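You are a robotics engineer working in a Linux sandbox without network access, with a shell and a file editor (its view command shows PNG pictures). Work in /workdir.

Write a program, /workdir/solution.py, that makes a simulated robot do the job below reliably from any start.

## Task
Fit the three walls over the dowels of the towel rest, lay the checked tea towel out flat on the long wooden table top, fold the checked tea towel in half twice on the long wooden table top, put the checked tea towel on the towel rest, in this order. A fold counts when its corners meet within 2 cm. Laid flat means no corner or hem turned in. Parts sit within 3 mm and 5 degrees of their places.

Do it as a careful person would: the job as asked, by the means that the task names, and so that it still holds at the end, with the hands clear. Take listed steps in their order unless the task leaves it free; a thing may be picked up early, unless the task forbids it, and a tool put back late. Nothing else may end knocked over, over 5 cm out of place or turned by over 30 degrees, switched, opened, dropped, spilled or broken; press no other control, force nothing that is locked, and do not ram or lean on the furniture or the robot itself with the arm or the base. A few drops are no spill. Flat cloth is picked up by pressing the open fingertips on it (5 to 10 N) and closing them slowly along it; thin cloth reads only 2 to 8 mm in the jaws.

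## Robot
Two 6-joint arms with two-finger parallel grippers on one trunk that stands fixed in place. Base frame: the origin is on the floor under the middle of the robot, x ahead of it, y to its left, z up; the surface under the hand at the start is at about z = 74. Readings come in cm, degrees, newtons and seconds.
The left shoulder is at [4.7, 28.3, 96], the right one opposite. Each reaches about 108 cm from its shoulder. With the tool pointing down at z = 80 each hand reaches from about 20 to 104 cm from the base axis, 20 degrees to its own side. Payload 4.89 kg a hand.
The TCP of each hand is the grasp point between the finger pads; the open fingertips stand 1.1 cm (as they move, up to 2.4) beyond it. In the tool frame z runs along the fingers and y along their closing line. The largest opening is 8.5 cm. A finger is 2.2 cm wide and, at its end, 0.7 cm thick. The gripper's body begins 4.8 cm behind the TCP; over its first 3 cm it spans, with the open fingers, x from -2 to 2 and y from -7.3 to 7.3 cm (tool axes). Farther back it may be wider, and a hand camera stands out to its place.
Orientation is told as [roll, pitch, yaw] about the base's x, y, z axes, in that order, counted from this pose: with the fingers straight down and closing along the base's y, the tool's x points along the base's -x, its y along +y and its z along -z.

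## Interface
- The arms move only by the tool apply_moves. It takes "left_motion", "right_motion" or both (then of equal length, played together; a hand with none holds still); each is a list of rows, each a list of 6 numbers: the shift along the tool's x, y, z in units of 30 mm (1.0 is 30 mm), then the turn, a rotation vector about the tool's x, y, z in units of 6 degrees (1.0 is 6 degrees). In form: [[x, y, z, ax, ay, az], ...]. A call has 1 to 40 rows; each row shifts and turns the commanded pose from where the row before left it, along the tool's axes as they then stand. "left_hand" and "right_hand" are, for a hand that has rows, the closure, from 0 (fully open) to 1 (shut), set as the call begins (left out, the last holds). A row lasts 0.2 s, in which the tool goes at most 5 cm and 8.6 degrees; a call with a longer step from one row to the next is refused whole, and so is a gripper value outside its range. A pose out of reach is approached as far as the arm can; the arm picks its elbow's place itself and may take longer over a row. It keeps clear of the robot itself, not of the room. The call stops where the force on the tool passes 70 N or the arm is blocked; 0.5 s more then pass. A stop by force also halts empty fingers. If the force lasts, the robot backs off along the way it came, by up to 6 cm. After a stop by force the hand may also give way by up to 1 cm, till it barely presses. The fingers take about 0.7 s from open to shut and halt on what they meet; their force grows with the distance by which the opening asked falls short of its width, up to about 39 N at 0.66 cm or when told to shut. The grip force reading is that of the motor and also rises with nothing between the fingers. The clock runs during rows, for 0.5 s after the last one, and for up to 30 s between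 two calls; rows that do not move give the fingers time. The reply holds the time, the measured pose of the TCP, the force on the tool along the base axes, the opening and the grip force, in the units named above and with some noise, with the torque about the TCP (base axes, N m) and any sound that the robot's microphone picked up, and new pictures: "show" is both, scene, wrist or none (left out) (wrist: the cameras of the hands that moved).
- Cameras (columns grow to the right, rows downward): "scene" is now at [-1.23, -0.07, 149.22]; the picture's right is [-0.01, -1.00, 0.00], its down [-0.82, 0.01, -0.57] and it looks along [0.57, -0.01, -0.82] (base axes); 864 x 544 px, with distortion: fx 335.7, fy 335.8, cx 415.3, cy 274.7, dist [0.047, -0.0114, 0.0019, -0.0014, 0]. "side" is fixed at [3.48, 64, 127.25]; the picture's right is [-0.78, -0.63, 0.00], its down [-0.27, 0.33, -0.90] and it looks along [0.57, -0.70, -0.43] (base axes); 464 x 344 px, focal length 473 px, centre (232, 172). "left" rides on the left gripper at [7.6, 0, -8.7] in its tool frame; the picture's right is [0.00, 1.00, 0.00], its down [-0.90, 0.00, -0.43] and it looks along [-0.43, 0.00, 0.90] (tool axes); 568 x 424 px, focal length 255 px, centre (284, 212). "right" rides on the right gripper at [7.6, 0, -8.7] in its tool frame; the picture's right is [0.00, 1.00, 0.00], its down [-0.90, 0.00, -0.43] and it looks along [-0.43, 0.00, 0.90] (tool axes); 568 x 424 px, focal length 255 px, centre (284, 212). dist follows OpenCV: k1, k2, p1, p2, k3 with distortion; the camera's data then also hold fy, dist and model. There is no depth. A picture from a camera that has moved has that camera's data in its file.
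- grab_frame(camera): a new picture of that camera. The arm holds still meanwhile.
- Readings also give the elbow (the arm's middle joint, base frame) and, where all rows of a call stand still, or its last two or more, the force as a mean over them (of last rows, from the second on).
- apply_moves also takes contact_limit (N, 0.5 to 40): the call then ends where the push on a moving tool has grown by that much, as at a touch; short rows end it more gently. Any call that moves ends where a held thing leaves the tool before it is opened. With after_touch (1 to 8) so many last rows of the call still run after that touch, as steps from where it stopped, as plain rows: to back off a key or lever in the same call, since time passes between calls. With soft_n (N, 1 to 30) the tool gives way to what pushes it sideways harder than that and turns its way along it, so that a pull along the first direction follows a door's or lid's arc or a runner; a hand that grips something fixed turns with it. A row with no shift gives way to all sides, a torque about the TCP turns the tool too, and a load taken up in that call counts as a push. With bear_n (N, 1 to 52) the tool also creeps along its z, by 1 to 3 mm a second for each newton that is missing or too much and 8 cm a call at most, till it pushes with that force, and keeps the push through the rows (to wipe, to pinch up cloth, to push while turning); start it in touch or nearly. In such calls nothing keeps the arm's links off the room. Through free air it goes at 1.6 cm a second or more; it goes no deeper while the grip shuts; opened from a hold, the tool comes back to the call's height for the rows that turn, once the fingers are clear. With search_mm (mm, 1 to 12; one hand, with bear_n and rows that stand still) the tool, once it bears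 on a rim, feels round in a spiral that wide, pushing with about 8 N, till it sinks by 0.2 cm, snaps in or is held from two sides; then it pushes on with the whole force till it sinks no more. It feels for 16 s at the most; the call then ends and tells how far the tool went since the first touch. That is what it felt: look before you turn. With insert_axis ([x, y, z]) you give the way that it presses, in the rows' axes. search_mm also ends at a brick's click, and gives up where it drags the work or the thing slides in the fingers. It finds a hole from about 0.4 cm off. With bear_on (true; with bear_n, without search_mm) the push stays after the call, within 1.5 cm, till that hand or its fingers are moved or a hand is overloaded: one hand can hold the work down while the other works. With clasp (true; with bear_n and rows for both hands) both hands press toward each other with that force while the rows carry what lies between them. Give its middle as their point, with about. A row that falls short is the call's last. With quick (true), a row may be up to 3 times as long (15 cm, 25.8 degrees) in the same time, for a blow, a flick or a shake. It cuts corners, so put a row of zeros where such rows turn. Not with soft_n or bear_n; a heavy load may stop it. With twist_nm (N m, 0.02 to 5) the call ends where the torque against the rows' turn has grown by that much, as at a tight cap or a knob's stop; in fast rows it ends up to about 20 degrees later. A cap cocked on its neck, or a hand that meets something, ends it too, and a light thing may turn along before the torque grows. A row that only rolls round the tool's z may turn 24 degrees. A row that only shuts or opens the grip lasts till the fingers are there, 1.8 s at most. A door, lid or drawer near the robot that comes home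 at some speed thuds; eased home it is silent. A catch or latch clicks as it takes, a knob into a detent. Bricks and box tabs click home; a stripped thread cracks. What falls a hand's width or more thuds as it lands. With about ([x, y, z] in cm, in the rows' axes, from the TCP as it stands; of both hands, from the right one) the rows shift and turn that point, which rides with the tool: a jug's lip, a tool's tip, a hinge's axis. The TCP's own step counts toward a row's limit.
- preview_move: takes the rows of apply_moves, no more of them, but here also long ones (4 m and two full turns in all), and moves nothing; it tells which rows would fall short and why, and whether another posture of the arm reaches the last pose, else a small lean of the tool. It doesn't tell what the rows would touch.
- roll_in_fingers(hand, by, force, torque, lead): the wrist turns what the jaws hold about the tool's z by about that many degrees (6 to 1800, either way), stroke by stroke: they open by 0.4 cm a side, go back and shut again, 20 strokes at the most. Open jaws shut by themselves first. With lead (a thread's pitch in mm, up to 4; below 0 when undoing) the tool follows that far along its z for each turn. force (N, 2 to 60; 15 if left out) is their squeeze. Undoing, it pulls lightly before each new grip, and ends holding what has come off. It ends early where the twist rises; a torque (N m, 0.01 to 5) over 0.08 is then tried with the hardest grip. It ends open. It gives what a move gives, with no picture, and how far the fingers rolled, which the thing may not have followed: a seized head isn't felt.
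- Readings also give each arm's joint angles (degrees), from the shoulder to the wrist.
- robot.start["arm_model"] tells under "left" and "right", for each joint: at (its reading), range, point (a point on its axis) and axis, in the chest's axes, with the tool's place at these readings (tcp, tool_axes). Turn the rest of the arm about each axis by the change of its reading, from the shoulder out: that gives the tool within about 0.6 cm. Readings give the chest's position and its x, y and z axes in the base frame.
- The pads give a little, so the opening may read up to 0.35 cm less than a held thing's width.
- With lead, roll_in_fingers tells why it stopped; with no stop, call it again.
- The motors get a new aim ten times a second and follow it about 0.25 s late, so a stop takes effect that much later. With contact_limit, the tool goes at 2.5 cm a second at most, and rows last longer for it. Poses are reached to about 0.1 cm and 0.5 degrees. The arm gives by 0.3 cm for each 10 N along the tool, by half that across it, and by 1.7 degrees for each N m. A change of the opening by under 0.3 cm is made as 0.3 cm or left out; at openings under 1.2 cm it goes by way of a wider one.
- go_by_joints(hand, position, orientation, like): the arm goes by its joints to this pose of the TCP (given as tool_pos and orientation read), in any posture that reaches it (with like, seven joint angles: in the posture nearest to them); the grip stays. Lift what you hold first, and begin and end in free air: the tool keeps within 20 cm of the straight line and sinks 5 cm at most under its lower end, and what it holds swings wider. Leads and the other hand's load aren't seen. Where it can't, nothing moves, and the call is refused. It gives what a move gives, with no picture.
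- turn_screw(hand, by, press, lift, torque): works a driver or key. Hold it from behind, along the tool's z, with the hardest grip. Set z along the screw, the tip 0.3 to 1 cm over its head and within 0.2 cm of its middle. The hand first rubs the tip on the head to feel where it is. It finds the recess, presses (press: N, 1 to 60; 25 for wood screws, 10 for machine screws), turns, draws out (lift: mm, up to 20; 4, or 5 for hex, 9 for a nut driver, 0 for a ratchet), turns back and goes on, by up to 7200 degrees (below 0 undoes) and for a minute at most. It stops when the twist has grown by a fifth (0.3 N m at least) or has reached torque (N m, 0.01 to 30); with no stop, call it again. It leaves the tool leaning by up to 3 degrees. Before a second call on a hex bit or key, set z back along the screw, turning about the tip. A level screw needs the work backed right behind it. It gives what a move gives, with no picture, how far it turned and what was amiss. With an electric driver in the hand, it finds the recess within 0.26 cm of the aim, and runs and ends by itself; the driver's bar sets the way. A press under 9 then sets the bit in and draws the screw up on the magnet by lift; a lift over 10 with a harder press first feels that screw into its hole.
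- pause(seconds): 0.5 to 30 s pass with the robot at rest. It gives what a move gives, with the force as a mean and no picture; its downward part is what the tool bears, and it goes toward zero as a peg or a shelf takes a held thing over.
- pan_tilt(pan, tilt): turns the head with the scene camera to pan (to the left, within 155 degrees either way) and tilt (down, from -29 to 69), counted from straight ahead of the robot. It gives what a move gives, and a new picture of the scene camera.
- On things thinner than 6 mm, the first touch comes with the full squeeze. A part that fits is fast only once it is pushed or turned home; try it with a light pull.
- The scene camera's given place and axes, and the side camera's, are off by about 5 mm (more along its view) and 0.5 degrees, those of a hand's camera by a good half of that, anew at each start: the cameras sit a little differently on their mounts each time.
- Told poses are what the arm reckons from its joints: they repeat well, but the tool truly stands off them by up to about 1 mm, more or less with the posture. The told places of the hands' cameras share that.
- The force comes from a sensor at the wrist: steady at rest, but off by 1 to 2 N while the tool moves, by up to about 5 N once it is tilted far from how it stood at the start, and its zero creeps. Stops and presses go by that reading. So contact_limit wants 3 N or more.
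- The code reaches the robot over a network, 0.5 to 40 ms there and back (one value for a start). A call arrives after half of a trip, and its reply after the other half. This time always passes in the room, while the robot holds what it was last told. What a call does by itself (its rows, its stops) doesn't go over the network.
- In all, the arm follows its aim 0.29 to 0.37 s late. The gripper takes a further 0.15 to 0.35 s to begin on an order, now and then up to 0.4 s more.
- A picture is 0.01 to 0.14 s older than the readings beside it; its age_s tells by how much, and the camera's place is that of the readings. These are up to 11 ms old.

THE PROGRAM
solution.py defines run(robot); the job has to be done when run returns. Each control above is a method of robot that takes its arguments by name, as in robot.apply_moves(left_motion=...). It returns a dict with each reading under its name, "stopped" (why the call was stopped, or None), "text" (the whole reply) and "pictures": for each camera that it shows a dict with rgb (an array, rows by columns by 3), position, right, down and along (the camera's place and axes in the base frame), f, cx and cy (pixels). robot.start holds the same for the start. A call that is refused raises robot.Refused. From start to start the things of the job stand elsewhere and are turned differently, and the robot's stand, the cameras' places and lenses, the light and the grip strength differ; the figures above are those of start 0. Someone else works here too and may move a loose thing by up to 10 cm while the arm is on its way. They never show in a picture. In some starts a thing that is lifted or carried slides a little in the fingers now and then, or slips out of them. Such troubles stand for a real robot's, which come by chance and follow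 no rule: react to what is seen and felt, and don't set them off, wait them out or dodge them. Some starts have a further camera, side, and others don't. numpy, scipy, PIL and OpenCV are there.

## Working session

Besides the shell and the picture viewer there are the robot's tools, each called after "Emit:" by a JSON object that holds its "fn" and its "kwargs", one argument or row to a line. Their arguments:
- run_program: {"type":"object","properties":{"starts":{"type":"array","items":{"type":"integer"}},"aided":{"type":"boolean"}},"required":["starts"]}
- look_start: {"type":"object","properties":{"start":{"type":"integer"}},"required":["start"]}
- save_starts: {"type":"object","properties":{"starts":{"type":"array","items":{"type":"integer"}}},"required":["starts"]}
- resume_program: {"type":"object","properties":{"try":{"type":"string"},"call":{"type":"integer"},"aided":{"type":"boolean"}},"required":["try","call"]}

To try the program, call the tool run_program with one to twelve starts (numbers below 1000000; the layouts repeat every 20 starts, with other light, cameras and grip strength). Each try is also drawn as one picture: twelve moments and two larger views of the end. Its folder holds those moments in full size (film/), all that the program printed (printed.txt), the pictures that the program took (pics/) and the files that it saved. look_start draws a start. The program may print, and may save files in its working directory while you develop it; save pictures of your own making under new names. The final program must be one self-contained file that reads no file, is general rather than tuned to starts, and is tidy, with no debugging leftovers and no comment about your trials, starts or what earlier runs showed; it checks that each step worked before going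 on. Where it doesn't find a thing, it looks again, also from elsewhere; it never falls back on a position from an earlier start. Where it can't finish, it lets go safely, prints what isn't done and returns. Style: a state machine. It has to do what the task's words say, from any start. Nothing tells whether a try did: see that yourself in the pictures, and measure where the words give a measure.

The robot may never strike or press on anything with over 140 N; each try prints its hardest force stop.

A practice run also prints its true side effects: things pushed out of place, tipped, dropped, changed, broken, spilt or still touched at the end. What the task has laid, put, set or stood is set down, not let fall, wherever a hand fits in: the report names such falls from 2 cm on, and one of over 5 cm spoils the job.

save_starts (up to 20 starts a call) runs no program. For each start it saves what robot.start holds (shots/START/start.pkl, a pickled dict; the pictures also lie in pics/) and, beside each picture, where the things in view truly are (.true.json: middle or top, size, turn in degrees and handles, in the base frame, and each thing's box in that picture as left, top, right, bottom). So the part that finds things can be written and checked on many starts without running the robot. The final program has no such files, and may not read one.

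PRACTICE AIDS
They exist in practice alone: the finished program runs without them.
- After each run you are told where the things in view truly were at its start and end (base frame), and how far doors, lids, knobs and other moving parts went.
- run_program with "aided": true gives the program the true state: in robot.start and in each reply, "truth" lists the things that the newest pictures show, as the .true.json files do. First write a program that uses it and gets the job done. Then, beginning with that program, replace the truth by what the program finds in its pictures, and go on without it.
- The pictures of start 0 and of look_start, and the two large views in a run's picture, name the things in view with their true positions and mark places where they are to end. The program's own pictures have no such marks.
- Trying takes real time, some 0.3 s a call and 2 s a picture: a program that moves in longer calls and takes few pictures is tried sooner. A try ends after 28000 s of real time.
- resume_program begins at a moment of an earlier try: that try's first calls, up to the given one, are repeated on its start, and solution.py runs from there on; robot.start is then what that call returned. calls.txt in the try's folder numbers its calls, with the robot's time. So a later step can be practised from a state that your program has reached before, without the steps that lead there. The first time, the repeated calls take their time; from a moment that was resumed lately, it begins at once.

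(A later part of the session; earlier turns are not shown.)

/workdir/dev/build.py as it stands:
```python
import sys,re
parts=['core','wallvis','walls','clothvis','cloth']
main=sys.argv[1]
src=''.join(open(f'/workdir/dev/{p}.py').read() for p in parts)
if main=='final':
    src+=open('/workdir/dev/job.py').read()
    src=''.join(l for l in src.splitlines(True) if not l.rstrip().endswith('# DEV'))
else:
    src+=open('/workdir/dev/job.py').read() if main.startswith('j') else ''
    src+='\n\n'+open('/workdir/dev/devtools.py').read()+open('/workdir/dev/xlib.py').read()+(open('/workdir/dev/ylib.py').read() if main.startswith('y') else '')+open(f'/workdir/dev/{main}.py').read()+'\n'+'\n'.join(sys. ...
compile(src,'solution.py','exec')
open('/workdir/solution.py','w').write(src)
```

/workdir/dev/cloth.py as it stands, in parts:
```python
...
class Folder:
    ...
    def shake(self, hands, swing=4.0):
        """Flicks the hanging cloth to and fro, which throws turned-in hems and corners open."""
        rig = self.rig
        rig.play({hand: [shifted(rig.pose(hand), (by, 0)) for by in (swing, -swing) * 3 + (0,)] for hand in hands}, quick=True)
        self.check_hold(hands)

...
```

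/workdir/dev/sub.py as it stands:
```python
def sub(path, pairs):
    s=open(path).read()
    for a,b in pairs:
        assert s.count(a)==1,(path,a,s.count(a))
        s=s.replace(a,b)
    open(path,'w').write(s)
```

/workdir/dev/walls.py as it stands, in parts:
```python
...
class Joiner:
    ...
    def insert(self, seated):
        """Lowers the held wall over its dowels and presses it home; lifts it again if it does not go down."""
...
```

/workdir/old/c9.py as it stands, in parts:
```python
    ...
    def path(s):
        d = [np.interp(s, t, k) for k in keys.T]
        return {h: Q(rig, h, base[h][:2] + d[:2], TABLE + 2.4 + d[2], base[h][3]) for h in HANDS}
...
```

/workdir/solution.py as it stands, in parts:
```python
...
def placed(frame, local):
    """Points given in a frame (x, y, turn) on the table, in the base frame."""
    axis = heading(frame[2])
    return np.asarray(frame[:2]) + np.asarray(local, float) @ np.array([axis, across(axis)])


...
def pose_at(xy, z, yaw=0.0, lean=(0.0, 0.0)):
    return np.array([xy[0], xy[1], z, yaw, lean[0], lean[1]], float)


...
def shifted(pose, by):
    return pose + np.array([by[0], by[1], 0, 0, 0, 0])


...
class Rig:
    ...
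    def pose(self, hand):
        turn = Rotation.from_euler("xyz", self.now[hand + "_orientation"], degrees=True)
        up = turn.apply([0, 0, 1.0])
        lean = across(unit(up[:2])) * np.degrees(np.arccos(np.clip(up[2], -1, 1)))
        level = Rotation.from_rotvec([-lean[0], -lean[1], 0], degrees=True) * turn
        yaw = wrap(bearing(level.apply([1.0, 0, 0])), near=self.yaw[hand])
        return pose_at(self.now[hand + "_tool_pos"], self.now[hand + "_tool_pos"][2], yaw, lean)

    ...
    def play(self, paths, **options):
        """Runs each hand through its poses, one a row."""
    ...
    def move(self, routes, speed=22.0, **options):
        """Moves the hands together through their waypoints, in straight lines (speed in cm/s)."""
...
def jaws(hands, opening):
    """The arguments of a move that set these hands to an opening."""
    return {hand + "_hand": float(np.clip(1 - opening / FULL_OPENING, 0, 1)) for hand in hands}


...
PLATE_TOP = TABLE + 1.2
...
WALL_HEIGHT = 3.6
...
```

```bash
cd /workdir; cat dev/walls.py
```

```text
# ---------------------------------------------------------------- fitting the walls

GRIP_LEVEL = TABLE + 3.8
CLEARANCE = 0.9
NEAR_LEANS = ((0, 0), (0, 14), (-18, 16), (-24, 24))
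# Where the camera stands (before the rest, beside it, height) and the hand's yaw, to measure the camera's mount.
CALIBRATION_VIEWS = ((18, 0, 33, 0), (5, 9, 29, 0), (12, -8, 18, 0), (13, 2, 18, 90), (5, 4, 30, 90),
                     (5, -4, 30, -90), (13, -2, 18, -90))


class Joiner:
    """Finds the towel rest and fits its walls with the right hand."""

    def __init__(self, rig):
        self.rig = rig
        self.frame = self.edge = None
        self.fitted = set()
        self.in_order = None
        self.home = None

    # ---- looking

    def look_from(self, eye, height, yaw=0.0, hand="right"):
        """A picture with a hand's camera over the place eye."""
        x, y = np.asarray(eye) + CAMERA_IN_TOOL[0] * heading(yaw)
        self.rig.travel({hand: pose_at((max(x, 32), y), TABLE + height, yaw)}, **jaws([hand], FULL_OPENING))
        return self.rig.look(hand)

    def lookouts(self):
        """Pictures from one place after another, to search in."""
        for eye in ((45, -24), (26, -24), (35, -3), (35, -45), (62, -40), (62, -8)):
            yield self.look_from(eye, 36)

    def read_pegs(self, view, frames):
        """The frame, of those offered, under which a view shows most pegs, made exact; and these pegs."""
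        readings = [frame_from_pegs(find_pegs(view, frame, self.fitted, 1.6), 0.35, 0.05) for frame in frames]
        return max(readings, key=lambda reading: len(reading[1]))

    def find_rest(self):
        """Finds the plate, which way round it lies, and the table's edge before it."""
        self.rig.travel(PARKING, **jaws(HANDS, FULL_OPENING))
        scene = self.rig.look("scene")
        for view in itertools.chain([scene], self.lookouts()):
            rough = find_plate(view)
            for back, height in ((13, 25), (7, 31)) if rough is not None else ():
                view = self.look_from(rough[:2] - [back, 0], height)
                closer = find_plate(view)
                rough = rough if closer is None else closer
                frame, pegs = self.read_pegs(view, [rough, rough + [0, 0, 180]])
                if len(pegs) >= 5:
                    self.frame = frame
                    self.edge = self.edge or find_table_edge(scene, frame)
                    return
        raise Setback("the towel rest was not found")

    def calibrate_camera(self, hand):
        """Learns how a hand's camera really sits from the pegs, seen from several sides."""
        rig, sightings = self.rig, []
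        if hand == "left":
            rig.park("right", RIGHT_ASIDE)
        else:
            rig.park("left")
        for back, beside, height, yaw in CALIBRATION_VIEWS:
            view = self.look_from(placed([*self.frame[:2], yaw], [-back, beside]), height, yaw, hand)
            sightings.append((view, self.read_pegs(view, [self.frame])[1]))
        rig.park(hand)
        if sum(len(pegs) >= 3 for _, pegs in sightings) < 5:
            raise Setback("the dowels were not seen from all sides")
        fix, frame, left_over = calibrate(sightings, self.frame)
        note("calibrated", hand, fix, frame, left_over, [len(p) for _, p in sightings])  # DEV
        if left_over > 0.15:
            raise Setback("the towel rest did not keep its place while it was measured")
        rig.fix[hand], self.frame = fix, frame

    def inspect(self):
        """Looks down on the rest, and learns where it lies and which walls sit on it."""
        self.rig.park("left")
        holes, dowels = {}, {}
        for back, height in ((7, 27), (13, 23), (1, 31)):
            view = self.look_from(self.frame[:2] - [back, 0], height)
            holes = {**find_pegs(view, self.frame, range(3), 1.0), **holes}
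            dowels = {**find_pegs(view, self.frame, (), 1.0), **dowels}
            covered = {seat for seat in range(3) if {2 * seat, 2 * seat + 1} <= set(holes)}
            frame, pegs = frame_from_pegs({**dowels, **{i: holes[i] for i in holes if i // 2 in covered}}, 0.25)
            note("inspect", frame, list(pegs), covered, frame is not None and np.round([np.linalg.norm(placed(frame, DOWELS[i]) - p[:2]) for i, p in pegs.items()], 2))  # DEV
            if len(pegs) == 6:
                break
        if len(pegs) < 4:
            self.frame = None
            raise Setback("the towel rest is not where it was")
        self.frame, self.fitted = frame, {seat for seat in covered if {2 * seat, 2 * seat + 1} <= set(pegs)}

    def seated(self, seat):
        return Wall(SEATS[seat][0], placed(self.frame, SEATS[seat][1]))

    def standing(self, view):
        """The walls that a view shows upright on the table, clear of the rest."""
        return [wall for wall in find_walls(view) if off_plate(self.frame, wall.spine()).min() > 0.5]

    def count_walls(self):
        """The loose walls that stand on the table, and the kinds of those that are missing."""
        walls, missing = [], [SEATS[seat][0] for seat in range(3) if seat not in self.fitted]
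        before_rest = (self.look_from(self.frame[:2] - back, 26) for back in ([26, 0], [22, 10], [22, -10]))
        for view in itertools.chain(before_rest, [] if self.in_order else self.lookouts()):
            for wall in self.standing(view):
                if wall.kind in missing and all(other.distance(wall.middle) > 1.2 for other in walls):
                    walls.append(wall)
                    missing.remove(wall.kind)
            if not missing:
                break
        return walls, missing

    def overview(self):
        """The rest and the table before it, seen from high up and from the same place as last time."""
        eye = self.frame[:2] - [17, 0] if self.in_order is None else self.in_order[0]
        return eye, self.look_from(eye, 40)

    # ---- one wall from the table to its dowels

    def fit_next_wall(self):
        """Fits the next wall, or first stands a wall up where the hand can take it."""
        walls, missing = self.count_walls()
        note("walls", [(w.kind, w.frame) for w in walls], missing)  # DEV
        if missing:
            return self.retrieve(missing[0], walls)
        self.in_order = self.overview()
        seat = min(set(range(3)) - self.fitted)
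        wall = min((wall for wall in walls if wall.kind == SEATS[seat][0]),
                   key=lambda wall: np.linalg.norm(wall.middle - self.frame[:2]))
        others = [other for other in walls if other is not wall]
        if not self.rig.reaches("right", self.grip_pose(wall, GRIP_LEVEL, -80)):
            return self.shift(wall, others, WALL_THICKNESS, self.in_order[1])
        top_over_grip = self.pick(wall, others)
        self.insert(self.aim(seat, top_over_grip))
        return self.let_go("right")

    @staticmethod
    def grip_pose(wall, z, near_yaw):
        """Where the hand holds a wall so that its camera looks down into one hole."""
        yaw = wrap(wall.frame[2], 180, near_yaw)
        return pose_at(wall.middle - max(HOLE_SPAN[wall.kind] / 2 - 8.3, 0) * heading(yaw), z, yaw)

    def lift(self):
        """How far a wall is raised to pass over the others."""
        return WALL_HEIGHT + CLEARANCE + (PLATE_TOP - TABLE if self.fitted else 0)

    def holds(self, hand, width=WALL_THICKNESS):
        return width - 0.3 < self.rig.opening(hand) < width + 0.25

    def carry(self, hand, route):
        self.rig.go({hand: route}, 12.0)
        if self.rig.opening(hand) < WALL_THICKNESS - 0.3:
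            raise Setback("the wall slipped out of the fingers")

    def pick(self, wall, others):
        """Takes a wall off the table; returns how far its top then lies over the grip."""
        rig = self.rig
        rig.travel({"right": self.grip_pose(wall, TABLE + 15, -80)})
        close = [seen for seen in self.standing(rig.look("right")) if np.linalg.norm(seen.middle - wall.middle) < 1.2]
        if not close:
            raise Setback("the wall is not where it was seen")
        grip = self.grip_pose(close[0], GRIP_LEVEL, -80)
        gap = min([other.distance(grip) - WALL_THICKNESS for other in others] + [4.0])
        rig.go({"right": raised(grip, 2.9)}, **jaws(["right"], np.clip(WALL_THICKNESS + gap - FINGER_THICKNESS, 2.05, 3.2)))
        rig.settle("right", raised(grip, 2.9))
        if rig.move({"right": grip}, 2.5, contact_limit=8):
            raise Setback("the fingers met something beside the wall")
        rig.hold(["right"], **jaws(["right"], 0))
        if not self.holds("right"):
            raise Setback("the wall did not come into the fingers")
        self.home = rig.pose("right")
        self.carry("right", raised(self.home, self.lift()))
        return TABLE + WALL_HEIGHT - self.home[2]

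    def aim(self, seat, top_over_grip):
        """Carries the held wall beside its dowels, sights hole and dowel, and returns the pose that seats it."""
        rig, place = self.rig, self.seated(seat)
        grip = self.grip_pose(place, GRIP_LEVEL + self.lift(), -80 if place.kind == "long" else 10)
        inward = across(heading(grip[3]))
        self.carry("right", shifted(grip, 3 * inward * np.sign(inward @ (self.frame[:2] - place.middle))))
        view, pose = rig.look("right"), rig.pose("right")
        near, far = sorted(place.holes, key=lambda dowel: dowel @ heading(grip[3]))
        held = find_held_wall(view, pose, np.linalg.norm(near - grip[:2]), pose[2] + top_over_grip)
        dowel = find_disc(view, near, DOWEL_TOP, DOWEL_RADIUS, 1, 0.6)
        if held is None or dowel is None:
            raise Setback("the hole and its dowel were not both seen")
        hole, direction = held
        turn = wrap(bearing(near - far) - direction)
        note("aim", "dowel off", dowel - near, "hole in tool", placed([0, 0, -pose[3]], hole - pose[:2]), "wall dir", wrap(direction - pose[3] - 180), "turn", turn)  # DEV
        return pose_at(dowel - placed([0, 0, turn], hole - pose[:2]), PLATE_TOP + WALL_HEIGHT - top_over_grip, pose[3] + turn)

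    def insert(self, seated):
        """Lowers the held wall over its dowels and presses it home; lifts it again if it does not go down."""
        rig = self.rig
        above = raised(seated, rig.pose("right")[2] - seated[2])
        over = raised(seated, DOWEL_TOP - PLATE_TOP + 0.8)
        self.carry("right", [above, over])
        rig.settle("right", over)
        rig.move({"right": raised(seated, -0.3)}, 2.5, contact_limit=8)
        note("inserted", rig.pose("right") - seated, rig.force("right"), rig.now["right_moment"])  # DEV
        if self.holds("right") and rig.pose("right")[2] > seated[2] + 1.0:
            rig.hold(["right"], 2, bear_n=18, search_mm=3)
            note("searched", rig.pose("right") - seated, rig.force("right"))  # DEV
        if not self.holds("right"):
            raise Setback("the wall slipped out of the fingers")
        rig.hold(["right"], 6, bear_n=20)
        note("pressed", rig.pose("right") - seated, rig.force("right"), rig.now["right_moment"])  # DEV
        if rig.pose("right")[2] > seated[2] + 0.5:
            self.carry("right", above)
            raise Setback("the wall did not go down over its dowels")

    def let_go(self, hand):
        """Opens the fingers a little and draws them back."""
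        rig, self.home = self.rig, None
        rig.hold([hand], **jaws([hand], min(rig.opening(hand) + 0.7, FULL_OPENING)))
        rig.go({hand: advanced(rig.pose(hand), -8)}, 12.0)

    def set_down(self, hand, pose):
        """Carries the held wall over a pose and lowers it until it stands."""
        rig, here = self.rig, self.rig.pose(hand)
        level = max(here[2], pose[2] + self.lift())
        self.carry(hand, [raised(here, level - here[2]), raised(pose, level - pose[2]), raised(pose, 2.5)])
        rig.move({hand: raised(pose, -1.5)}, 2.5, contact_limit=4)
        self.let_go(hand)

    def put_back(self):
        """Sets a wall that is still in the fingers down on the table, and frees the hands."""
        for hand in HANDS:
            if self.home is not None and self.rig.now[hand + "_grasp_force"] > 5 and self.rig.opening(hand) > 1:
                self.set_down(hand, self.home)
        self.home = None
        self.rig.travel({hand: raised(self.rig.tip(hand), max(TABLE + 14 - self.rig.tip(hand)[2], 0)) for hand in HANDS})
        self.rig.park("left")

    # ---- walls that have fallen or stand too near

    def retrieve(self, kind, standing):
        """Looks for a wall that no longer stands on the table, and stands it there."""
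        if self.in_order is None:
            raise Setback(f"the {kind} wall was not found")
        _, view = self.overview()
        wall = find_stray(view, self.in_order[1], self.frame, standing, kind)
        if wall is None:
            raise Setback(f"the {kind} wall was not found")
        known = standing + [self.seated(seat) for seat in self.fitted]
        yaw, floor = wrap(wall.frame[2], 180, -40), self.floor_at(wall.middle)
        close = self.look_from(wall.middle - (wall.length / 2 - 4) * heading(yaw), 18, yaw)
        sightings = [(seen, WALL_THICKNESS) for seen in find_walls(close, floor) if seen.kind == kind]
        sightings += [(find_top_face(close, wall, floor, width), width) for width in (WALL_HEIGHT, WALL_THICKNESS)]
        guess = wall  # DEV
        wall, width = next(((seen, width) for seen, width in sightings if seen and wall.distance(seen.middle) < 4
                            and all(other.distance(seen.middle) > 1 for other in known)), (wall, WALL_HEIGHT))
        keep("stray", self, view, close, guess, [wall], standing)  # DEV
        for other in standing if width == WALL_HEIGHT else ():
            if other.distance(wall.middle) < (WALL_HEIGHT + WALL_THICKNESS) / 2 + FINGER_THICKNESS + 0.6:
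                return self.shift(other, [third for third in standing if third is not other], WALL_THICKNESS, view)
        return self.shift(wall, standing, width, view)

    def floor_at(self, point):
        return PLATE_TOP if off_plate(self.frame, point) < 0 else TABLE

    def finger_room(self, wall, others, width):
        """Where along and beside a wall's middle the open fingers have most room, and how wide they then open."""
        upright = others + [self.seated(seat) for seat in self.fitted]
        dowels = placed(self.frame, DOWELS)
        widest = width / 2 + (0.7 if width == WALL_THICKNESS else 2.2)
        distances = np.arange(width / 2 + 0.2, widest + FINGER_THICKNESS, 0.1)

        def room(along, side):
            points = placed(wall.frame, np.dstack(np.meshgrid(along + np.linspace(-1.3, 1.3, 5), side * distances)))
            taken = np.linalg.norm(points[:, :, None] - dowels, axis=-1).min(-1) < 0.6
            taken |= (off_plate(self.frame, points) < 0) & (self.floor_at(wall.middle) == TABLE)
            for other in upright:
                taken |= other.distance(points) < WALL_THICKNESS / 2 + 0.1
            first = distances[taken.any(1)].min(initial=distances[-1])
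            return max(first - FINGER_THICKNESS, distances[0])

        along = max((0, -1.5, 1.5, -3, 3), key=lambda along: min(room(along, 1), room(along, -1)) - 0.02 * abs(along))
        return along, (room(along, 1) - room(along, -1)) / 2, room(along, 1) + room(along, -1)

    def shift(self, wall, others, width, view):
        """Takes a wall that is this wide from above, and stands it on a free place before the rest."""
        rig, floor = self.rig, self.floor_at(wall.middle)
        along, beside, opening = self.finger_room(wall, others, width)
        yaw = wrap(wall.frame[2], 180, -40)
        spot = placed(wall.frame, [along, beside])
        grips = (advanced(pose_at(spot, floor + 0.3 + np.radians(max(np.abs(lean))) * (opening / 2 + 1), yaw, lean),
                          -FINGERTIP) for lean in NEAR_LEANS)
        grip = next((grip for grip in grips if rig.reaches("right", grip)), None)
        if grip is None:
            raise Setback("a wall is out of reach")
        rig.go({"right": raised(grip, 14)}, **jaws(["right"], opening + 0.05 * np.abs(grip[4:]).max()))
        rig.go({"right": raised(grip, 5)})
        rig.settle("right", raised(grip, 5))
        if rig.move({"right": grip}, 2.5, contact_limit=4):
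            rig.move({"right": raised(rig.pose("right"), 0.3)}, 5.0)
        note("shift", wall.frame, width, along, beside, opening, rig.pose("right") - grip)  # DEV
        rig.move({"right": shifted(rig.pose("right"), placed([0, 0, wall.frame[2]], [0, -beside]))}, 2.5, **jaws(["right"], 0))
        rig.hold(["right"], **jaws(["right"], 0))
        note("closed", rig.opening("right"), rig.force("right"))  # DEV
        lying = self.holds("right", WALL_HEIGHT)
        if not (lying or self.holds("right")):
            self.let_go("right")
            raise Setback("the wall did not come squarely into the fingers")
        place = find_free_place(view, self.frame, self.edge, wall)
        ahead = (placed(wall.frame, [along, 0]) - wall.middle) @ heading(yaw)
        self.home = pose_at(placed(place, [ahead, 0]), rig.pose("right")[2] - floor + TABLE, place[2])
        if lying:
            self.stand_up(place, ahead)
        self.set_down("left" if lying else "right", self.home)

    def stand_up(self, place, ahead):
        """Turns a wall that was taken lying by a quarter, as the left hand takes it over from the right."""
        rig, here = self.rig, self.rig.pose("right")
        self.carry("right", raised(here, self.lift() + 1))
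        spot = np.array([max(place[0], 40) + 6.5, place[1] + 10])
        giver = pose_at(spot, TABLE + 11, 0, lean_toward([0, 1], 45))
        core = advanced(giver, -0.5)
        taker = advanced(pose_at(core[:2] - [6.5, 0], core[2], 0, lean_toward([0, -1], 45)), 0.6 - FINGERTIP)
        self.carry("right", advanced(giver, -FINGERTIP))
        rig.go({"left": [raised(advanced(taker, -16), 6), advanced(taker, -8)]}, **jaws(["left"], 5.0))
        rig.go({"left": taker}, 8.0)
        rig.hold(["left"], **jaws(["left"], 0))
        note("handover", rig.opening("left"), rig.opening("right"), rig.force("left"), rig.force("right"))  # DEV
        if not self.holds("left"):
            rig.hold(["left"], **jaws(["left"], 5.0))
            rig.go({"left": advanced(taker, -12)})
            rig.park("left")
            raise Setback("the left hand did not get the wall")
        self.let_go("right")
        self.home = pose_at(placed(place, [ahead - 6.5, 0]), TABLE + WALL_HEIGHT / 2 - 0.6 + FINGERTIP, place[2])
        rig.park("right", RIGHT_ASIDE)
```

```bash
cd /workdir; python3 - <<'E'
import sys; sys.path.insert(0,'dev')
from sub import sub
sub('dev/walls.py',[("""        return pose_at(dowel - placed([0, 0, turn], hole - pose[:2]), PLATE_TOP + WALL_HEIGHT - top_over_grip, pose[3] + turn)
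""","""        return pose_at(dowel - placed([0, 0, turn], hole - pose[:2]), PLATE_TOP + WALL_HEIGHT - top_over_grip,
                       pose[3] + turn)
"""),
("""        rig.move({"right": shifted(rig.pose("right"), placed([0, 0, wall.frame[2]], [0, -beside]))}, 2.5, **jaws(["right"], 0))
""","""        centred = shifted(rig.pose("right"), placed([0, 0, wall.frame[2]], [0, -beside]))
        rig.move({"right": centred}, 2.5, **jaws(["right"], 0))
""")])
sub('dev/cloth.py',[("""        rig.play({hand: [shifted(rig.pose(hand), (by, 0)) for by in (swing, -swing) * 3 + (0,)] for hand in hands}, quick=True)
""","""        swings = (swing, -swing) * 3 + (0,)
        rig.play({hand: [shifted(rig.pose(hand), (by, 0)) for by in swings] for hand in hands}, quick=True)
""")])
E
python3 dev/build.py final; awk 'length>125{print FILENAME":"FNR": "length}' solution.py; python3 dev/mockj.py | tail -3; grep -n "dowels" solution.py | sed -n 1,4p; cp solution.py old/final_a.py
```

```text
The job is done.

377:# Each wall's dowels in the rest's frame, whose y points from the open side to the long wall.
381:DOWELS = np.vstack([dowels for _, dowels in SEATS])
457:    """Where a view shows the six dowels, or the holes over them where a wall is fitted: index -> point."""
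723:            raise Setback("the dowels were not seen from all sides")
```

Emit:
{"fn": "run_program", "kwargs": {
  "starts": [1000,1003,1007,1011,1014,1019]
}}

```text
start 1000: the program ran to its end; ended at 730 s after 399 calls; force stops 0; side effects: none; picture: runs/064_start1000/film.png
truly, at the start (base frame, cm): towel rest middle [59.5, -20.5, 75.5], turned -85.0 degrees; long wall middle [42.9, -20.7, 75.8], turned -92.0 degrees; short wall middle [38.6, -25.6, 75.8], turned -88.0 degrees; short wall middle [32.8, -13.7, 75.8], turned -99.0 degrees; checked tea towel middle [58.2, 27.0, 76.5], its own corners [[62.2, 36.5, 76.3], [50.5, 26.9, 75.8], [50.6, 21.5, 77.7], [67.2, 25.4, 74.1]], 21% lying open; long wooden table top top [64.0, 10.0, 74.0], turned 90.0 degrees; towel rest top [58.6, -20.6, 75.2], turned -85.0 degrees; descaler box middle [54.5, -48.0, 75.4], turned 0.0 degrees; glove box middle [41.0, -48.0, 75.3], turned 0.0 degrees; towel rest leaflet middle [86.9, -10.6, 87.3], turned -89.0 degrees; scourer box middle [51.5, -56.5, 75.9], turned 0.0 degrees
truly, at the end (base frame, cm): towel rest middle [59.5, -20.5, 75.5], turned -85.0 degrees; long wall middle [70.6, -19.5, 77.0], turned -85.0 degrees; short wall middle [57.3, -5.9, 77.0], turned 6.0 degrees; short wall middle [60.1, -35.3, 77.0], turned 6.0 degrees; checked tea towel middle [58.5, -19.5, 75.6], its own corners [[64.0, -8.1, 75.4], [62.9, -7.8, 75.3], [62.5, -8.2, 77.2], [64.4, -8.2, 75.7]], 27% lying open; long wooden table top top [64.0, 10.0, 74.0], turned 90.0 degrees; towel rest top [58.6, -20.6, 75.2], turned -85.0 degrees; glove box middle [41.0, -48.0, 75.3], turned 0.0 degrees; descaler box middle [54.5, -48.0, 75.4], turned 0.0 degrees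; dish soap box middle [39.0, -56.5, 75.5], turned 0.0 degrees; cutlery cup middle [63.5, 67.5, 78.3], turned -90.0 degrees; scourer box middle [51.5, -56.5, 75.9], turned 0.0 degrees; glass tier middle [49.0, 74.8, 76.1], turned -90.0 degrees
truly, parts that move: brown carton left wall turns from 90 (shut) to 0 (open) degrees: 2 at the start, 2 to 2 on the way, 2 at the end; brown carton left top flap turns from 90 (shut) to 0 (open) degrees: 0 at the start, 0 to 0 on the way, 0 at the end; brown carton left bottom flap turns from 90 (shut) to 0 (open) degrees: 0 at the start, 0 to 0 on the way, 0 at the end; brown carton front top flap turns from 90 (shut) to 0 (open) degrees: 0 at the start, 0 to 0 on the way, 0 at the end; brown carton front bottom flap turns from 90 (shut) to 0 (open) degrees: 0 at the start, 0 to 0 on the way, 0 at the end
Setback in fit_wall: the right hand's move ended early: stopped in row 12 (right hand): the held thing left the tool; the commanded pose is now the measured one
Setback in fit_wall: the right hand's move ended early: stopped in row 8 (right hand): the held thing left the tool; the commanded pose is now the measured one
The job is done.

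start 1003: the program ran to its end; ended at 933 s after 544 calls; force stops 0; side effects: none; picture: runs/064_start1003/film.png
truly, at the start (base frame, cm): towel rest middle [60.5, -26.0, 75.5], turned -96.0 degrees; long wall middle [43.3, -20.0, 75.8], turned -86.0 degrees; short wall middle [38.8, -23.5, 75.8], turned -90.0 degrees; short wall middle [35.3, -10.6, 75.8], turned -90.0 degrees; checked tea towel middle [56.3, 18.1, 76.2], its own corners [[55.3, 29.5, 75.6], [46.8, 13.2, 74.3], [51.5, 11.2, 78.1], [66.6, 22.8, 74.1]], 26% lying open; long wooden table top top [64.0, 5.0, 74.0], turned 90.0 degrees; towel rest top [59.6, -26.0, 75.2], turned -96.0 degrees; towel rest leaflet middle [86.4, -16.7, 87.3], turned -93.0 degrees; descaler box middle [54.5, -53.0, 75.4], turned 0.0 degrees; sponge box middle [64.0, -60.5, 75.8], turned -90.0 degrees; scourer box middle [51.5, -61.5, 75.9], turned 0.0 degrees; glove box middle [41.0, -53.0, 75.3], turned 0.0 degrees
truly, at the end (base frame, cm): towel rest middle [60.3, -26.0, 75.5], turned -97.0 degrees; long wall middle [71.3, -27.3, 77.0], turned -96.0 degrees; short wall middle [61.1, -11.2, 77.0], turned -6.0 degrees; short wall middle [57.7, -40.6, 77.0], turned -7.0 degrees; checked tea towel middle [59.3, -24.8, 75.6], its own corners [[66.7, -14.7, 75.7], [65.9, -14.9, 76.8], [65.7, -14.0, 75.3], [66.6, -14.3, 75.5]], 28% lying open; long wooden table top top [64.0, 5.0, 74.0], turned 90.0 degrees; towel rest top [59.4, -25.9, 75.2], turned -97.0 degrees; glove box middle [41.0, -53.0, 75.3], turned 0.0 degrees; glass tier middle [49.0, 69.8, 76.1], turned -90.0 degrees; cutlery cup middle [63.5, 62.5, 78.3], turned -90.0 degrees; descaler box middle [54.5, -53.0, 75.4],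 turned 0.0 degrees; drying peg middle [63.5, 69.4, 77.4], turned -90.0 degrees; dish soap box middle [39.0, -61.5, 75.5], turned 0.0 degrees; scourer box middle [51.5, -61.5, 75.9], turned 0.0 degrees
truly, parts that move: brown carton left wall turns from 90 (shut) to 0 (open) degrees: 2 at the start, 2 to 2 on the way, 2 at the end; brown carton left bottom flap turns from 90 (shut) to 0 (open) degrees: 0 at the start, 0 to 0 on the way, 0 at the end; brown carton left top flap turns from 90 (shut) to 0 (open) degrees: 0 at the start, 0 to 0 on the way, 0 at the end
Setback in fit_wall: the right hand's move ended early: stopped in row 8 (right hand): the held thing left the tool; the commanded pose is now the measured one
Setback in fit_wall: the right hand's move ended early: stopped in row 1 (right hand): the held thing left the tool; the commanded pose is now the measured one
Setback in fit_wall: the right hand's move ended early: stopped in row 14 (right hand): the held thing left the tool; the commanded pose is now the measured one
Setback in fit_wall: the wall did not come squarely into the fingers
Setback in fit_wall: the wall did not come squarely into the fingers
Setback in fit_wall: the right hand's move ended early: stopped in row 8 (right hand): the held thing left the tool; the commanded pose is now the measured one
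The job is done.

start 1007: the program ran to its end; ended at 720 s after 374 calls; force stops 0; side effects: none; picture: runs/064_start1007/film.png
truly, at the start (base frame, cm): towel rest middle [64.4, -20.6, 75.5], turned -94.0 degrees; long wall middle [48.1, -22.0, 75.8], turned -91.0 degrees; short wall middle [42.4, -23.1, 75.8], turned -91.0 degrees; short wall middle [37.8, -23.1, 75.8], turned -89.0 degrees; checked tea towel middle [67.9, 22.3, 76.0], its own corners [[64.0, 32.1, 76.2], [64.6, 15.9, 74.1], [65.5, 11.7, 76.1], [74.7, 29.6, 74.1]], 25% lying open; long wooden table top top [69.0, 5.0, 74.0], turned 90.0 degrees; towel rest top [63.5, -20.5, 75.2], turned -94.0 degrees; towel rest leaflet middle [91.1, -15.2, 87.3], turned -91.0 degrees; descaler box middle [59.5, -53.0, 75.4], turned 0.0 degrees; glove box middle [46.0, -53.0, 75.3], turned 0.0 degrees; sponge box middle [69.0, -60.5, 75.8], turned -90.0 degrees; scourer box middle [56.5, -61.5, 75.9], turned 0.0 degrees
truly, at the end (base frame, cm): towel rest middle [64.5, -20.6, 75.5], turned -94.0 degrees; long wall middle [75.5, -21.2, 77.0], turned -94.0 degrees; short wall middle [64.5, -5.7, 77.0], turned -4.0 degrees; short wall middle [62.7, -35.3, 77.0], turned -4.0 degrees; checked tea towel middle [63.5, -19.6, 75.6], its own corners [[70.4, -8.8, 75.3], [69.7, -8.6, 75.3], [70.0, -9.0, 76.4], [70.4, -9.3, 76.4]], 27% lying open; long wooden table top top [69.0, 5.0, 74.0], turned 90.0 degrees; towel rest top [63.6, -20.5, 75.2], turned -94.0 degrees; glove box middle [46.0, -53.0, 75.3], turned 0.0 degrees; glass tier middle [54.0, 69.8, 76.1], turned -90.0 degrees; cutlery cup middle [68.5, 62.5, 78.3], turned -90.0 degrees; descaler box middle [59.5, -53.0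, 75.4], turned 0.0 degrees; dish soap box middle [44.0, -61.5, 75.5], turned 0.0 degrees
truly, parts that move: brown carton left bottom flap turns from 90 (shut) to 0 (open) degrees: 0 at the start, 0 to 0 on the way, 0 at the end; brown carton left wall turns from 90 (shut) to 0 (open) degrees: 2 at the start, 2 to 2 on the way, 2 at the end; brown carton front bottom flap turns from 90 (shut) to 0 (open) degrees: 0 at the start, 0 to 0 on the way, 0 at the end; brown carton left top flap turns from 90 (shut) to 0 (open) degrees: 0 at the start, 0 to 0 on the way, 0 at the end
Setback in fit_wall: the right hand's move ended early: stopped in row 4 (right hand): the held thing left the tool; the commanded pose is now the measured one
The job is done.

start 1011: the program ran to its end; ended at 747 s after 394 calls; force stops 0; side effects: none; picture: runs/064_start1011/film.png
truly, at the start (base frame, cm): towel rest middle [60.7, -20.4, 75.5], turned -84.0 degrees; long wall middle [44.2, -25.7, 75.8], turned -90.0 degrees; short wall middle [38.4, -22.4, 75.8], turned -91.0 degrees; short wall middle [34.1, -27.8, 75.8], turned -86.0 degrees; checked tea towel middle [59.7, 24.8, 76.1], its own corners [[57.8, 35.4, 76.0], [51.6, 19.5, 74.2], [56.4, 17.5, 77.8], [67.0, 31.1, 74.1]], 25% lying open; long wooden table top top [64.0, 5.0, 74.0], turned 90.0 degrees; towel rest top [59.8, -20.5, 75.2], turned -84.0 degrees; descaler box middle [54.5, -53.0, 75.4], turned 0.0 degrees; glove box middle [41.0, -53.0, 75.3], turned 0.0 degrees; scourer box middle [51.5, -61.5, 75.9], turned 0.0 degrees; towel rest leaflet middle [86.1, -22.9, 87.3], turned -89.0 degrees; sponge box middle [64.0, -60.5, 75.8], turned -90.0 degrees; dish soap box middle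 [39.0, -61.5, 75.5], turned 0.0 degrees
truly, at the end (base frame, cm): towel rest middle [60.7, -20.4, 75.5], turned -84.0 degrees; long wall middle [71.7, -19.2, 77.0], turned -84.0 degrees; short wall middle [58.1, -5.8, 77.0], turned 6.0 degrees; short wall middle [61.4, -35.2, 77.0], turned 6.0 degrees; checked tea towel middle [59.3, -19.5, 75.6], its own corners [[64.1, -7.7, 75.8], [63.8, -7.8, 76.0], [62.5, -7.0, 75.3], [63.8, -7.9, 75.7]], 27% lying open; long wooden table top top [64.0, 5.0, 74.0], turned 90.0 degrees; towel rest top [59.8, -20.5, 75.2], turned -84.0 degrees; glove box middle [41.0, -53.0, 75.3], turned 0.0 degrees; glass tier middle [49.0, 69.8, 76.1], turned -90.0 degrees; cutlery cup middle [63.5, 62.5, 78.3], turned -90.0 degrees; descaler box middle [54.5, -53.0, 75.4], turned 0.0 degrees; drying peg middle [63.5, 69.4, 77.4], turned -90.0 degrees; dish soap box middle [39.0, -61.5, 75.5], turned 0.0 degrees; scourer box middle [51.5, -61.5, 75.9], turned 0.0 degrees
truly, parts that move: brown carton left wall turns from 90 (shut) to 0 (open) degrees: 2 at the start, 2 to 2 on the way, 2 at the end; brown carton left bottom flap turns from 90 (shut) to 0 (open) degrees: 0 at the start, 0 to 0 on the way, 0 at the end; brown carton left top flap turns from 90 (shut) to 0 (open) degrees: 0 at the start, 0 to 0 on the way, 0 at the end
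Setback in fit_wall: the right hand's move ended early: stopped in row 9 (right hand): the held thing left the tool; the commanded pose is now the measured one
The job is done.

start 1014: the program ran to its end; ended at 617 s after 321 calls; force stops 0; side effects: none; picture: runs/064_start1014/film.png
truly, at the start (base frame, cm): towel rest middle [61.4, -23.0, 75.5], turned 99.0 degrees; long wall middle [44.0, -18.5, 75.8], turned -92.0 degrees; short wall middle [39.2, -17.8, 75.8], turned -87.0 degrees; short wall middle [34.5, -30.1, 75.8], turned 90.0 degrees; checked tea towel middle [59.6, 14.5, 76.3], its own corners [[62.6, 23.9, 76.1], [51.2, 12.2, 74.3], [53.7, 8.8, 77.6], [70.7, 13.2, 74.1]], 22% lying open; long wooden table top top [64.0, 5.0, 74.0], turned 90.0 degrees; towel rest top [62.3, -22.8, 75.2], turned 99.0 degrees; towel rest leaflet middle [86.9, -15.0, 87.3], turned -90.0 degrees; descaler box middle [54.5, -53.0, 75.4], turned 0.0 degrees; sponge box middle [64.0, -60.5, 75.8], turned -90.0 degrees; scourer box middle [51.5, -61.5, 75.9], turned 0.0 degrees; glove box middle [41.0, -53.0, 75.3], turned 0.0 degrees
truly, at the end (base frame, cm): towel rest middle [61.4, -23.0, 75.5], turned 99.0 degrees; long wall middle [50.5, -24.7, 77.0], turned -81.0 degrees; short wall middle [64.6, -37.5, 77.0], turned 9.0 degrees; short wall middle [60.0, -8.2, 77.0], turned -171.0 degrees; checked tea towel middle [61.7, -22.1, 75.5], its own corners [[66.5, -10.1, 75.5], [65.8, -9.8, 75.4], [66.1, -11.1, 76.4], [67.0, -10.8, 75.7]], 27% lying open; long wooden table top top [64.0, 5.0, 74.0], turned 90.0 degrees; towel rest top [62.3, -22.8, 75.2], turned 99.0 degrees; glove box middle [41.0, -53.0, 75.3], turned 0.0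 degrees; glass tier middle [49.0, 69.8, 76.1], turned -90.0 degrees; cutlery cup middle [63.5, 62.5, 78.3], turned -90.0 degrees; descaler box middle [54.5, -53.0, 75.4], turned 0.0 degrees; drying peg middle [63.5, 69.4, 77.4], turned -90.0 degrees; dish soap box middle [39.0, -61.5, 75.5], turned 0.0 degrees; scourer box middle [51.5, -61.5, 75.9], turned 0.0 degrees
truly, parts that move: brown carton left wall turns from 90 (shut) to 0 (open) degrees: 2 at the start, 2 to 2 on the way, 2 at the end; brown carton left bottom flap turns from 90 (shut) to 0 (open) degrees: 0 at the start, 0 to 0 on the way, 0 at the end; brown carton left top flap turns from 90 (shut) to 0 (open) degrees: 0 at the start, 0 to 0 on the way, 0 at the end
The job is done.

start 1019: the program ran to its end; ended at 697 s after 388 calls; force stops 0; side effects: none; picture: runs/064_start1019/film.png
truly, at the start (base frame, cm): towel rest middle [59.2, -17.7, 75.5], turned 91.0 degrees; long wall middle [42.9, -21.3, 75.8], turned -93.0 degrees; short wall middle [38.8, -23.5, 75.8], turned -90.0 degrees; short wall middle [35.4, -23.5, 75.8], turned 90.0 degrees; checked tea towel middle [53.3, 22.9, 76.3], its own corners [[52.3, 33.4, 74.1], [47.5, 18.3, 74.1], [47.9, 16.4, 76.5], [63.2, 26.9, 74.1]], 27% lying open; long wooden table top top [64.0, 5.0, 74.0], turned 90.0 degrees; towel rest top [60.1, -17.7, 75.2], turned 91.0 degrees; towel rest leaflet middle [85.5, -20.7, 87.3], turned -93.0 degrees; descaler box middle [54.5, -53.0, 75.4], turned 0.0 degrees; sponge box middle [64.0, -60.5, 75.8], turned -90.0 degrees; scourer box middle [51.5, -61.5, 75.9], turned 0.0 degrees; glove box middle [41.0, -53.0, 75.3], turned 0.0 degrees
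truly, at the end (base frame, cm): towel rest middle [59.3, -17.7, 75.5], turned 91.0 degrees; long wall middle [48.2, -18.1, 77.0], turned -88.0 degrees; short wall middle [60.6, -32.5, 77.0], turned 2.0 degrees; short wall middle [59.8, -2.9, 77.0], turned -178.0 degrees; checked tea towel middle [59.6, -16.7, 75.6], its own corners [[65.6, -5.6, 75.6], [65.3, -5.5, 75.7], [63.7, -4.8, 75.3], [65.0, -5.4, 75.5]], 27% lying open; long wooden table top top [64.0, 5.0, 74.0], turned 90.0 degrees; towel rest top [60.2, -17.7, 75.2], turned 91.0 degrees; glove box middle [41.0, -53.0, 75.3], turned 0.0 degrees; glass tier middle [49.0, 69.8, 76.1], turned -90.0 degrees; cutlery cup middle [63.5, 62.5, 78.3], turned -90.0 degrees; descaler box middle [54.5, -53.0, 75.4], turned 0.0 degrees; drying peg middle [63.5, 69.4, 77.4], turned -90.0 degrees; dish soap box middle [39.0, -61.5, 75.5], turned 0.0 degrees; scourer box middle [51.5, -61.5, 75.9], turned 0.0 degrees
truly, parts that move: brown carton left wall turns from 90 (shut) to 0 (open) degrees: 2 at the start, 2 to 2 on the way, 2 at the end; brown carton left bottom flap turns from 90 (shut) to 0 (open) degrees: 0 at the start, 0 to 0 on the way, 0 at the end; brown carton left top flap turns from 90 (shut) to 0 (open) degrees: 0 at the start, 0 to 0 on the way, 0 at the end
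Setback in fit_wall: the wall did not go down over its dowels
The job is done.
```

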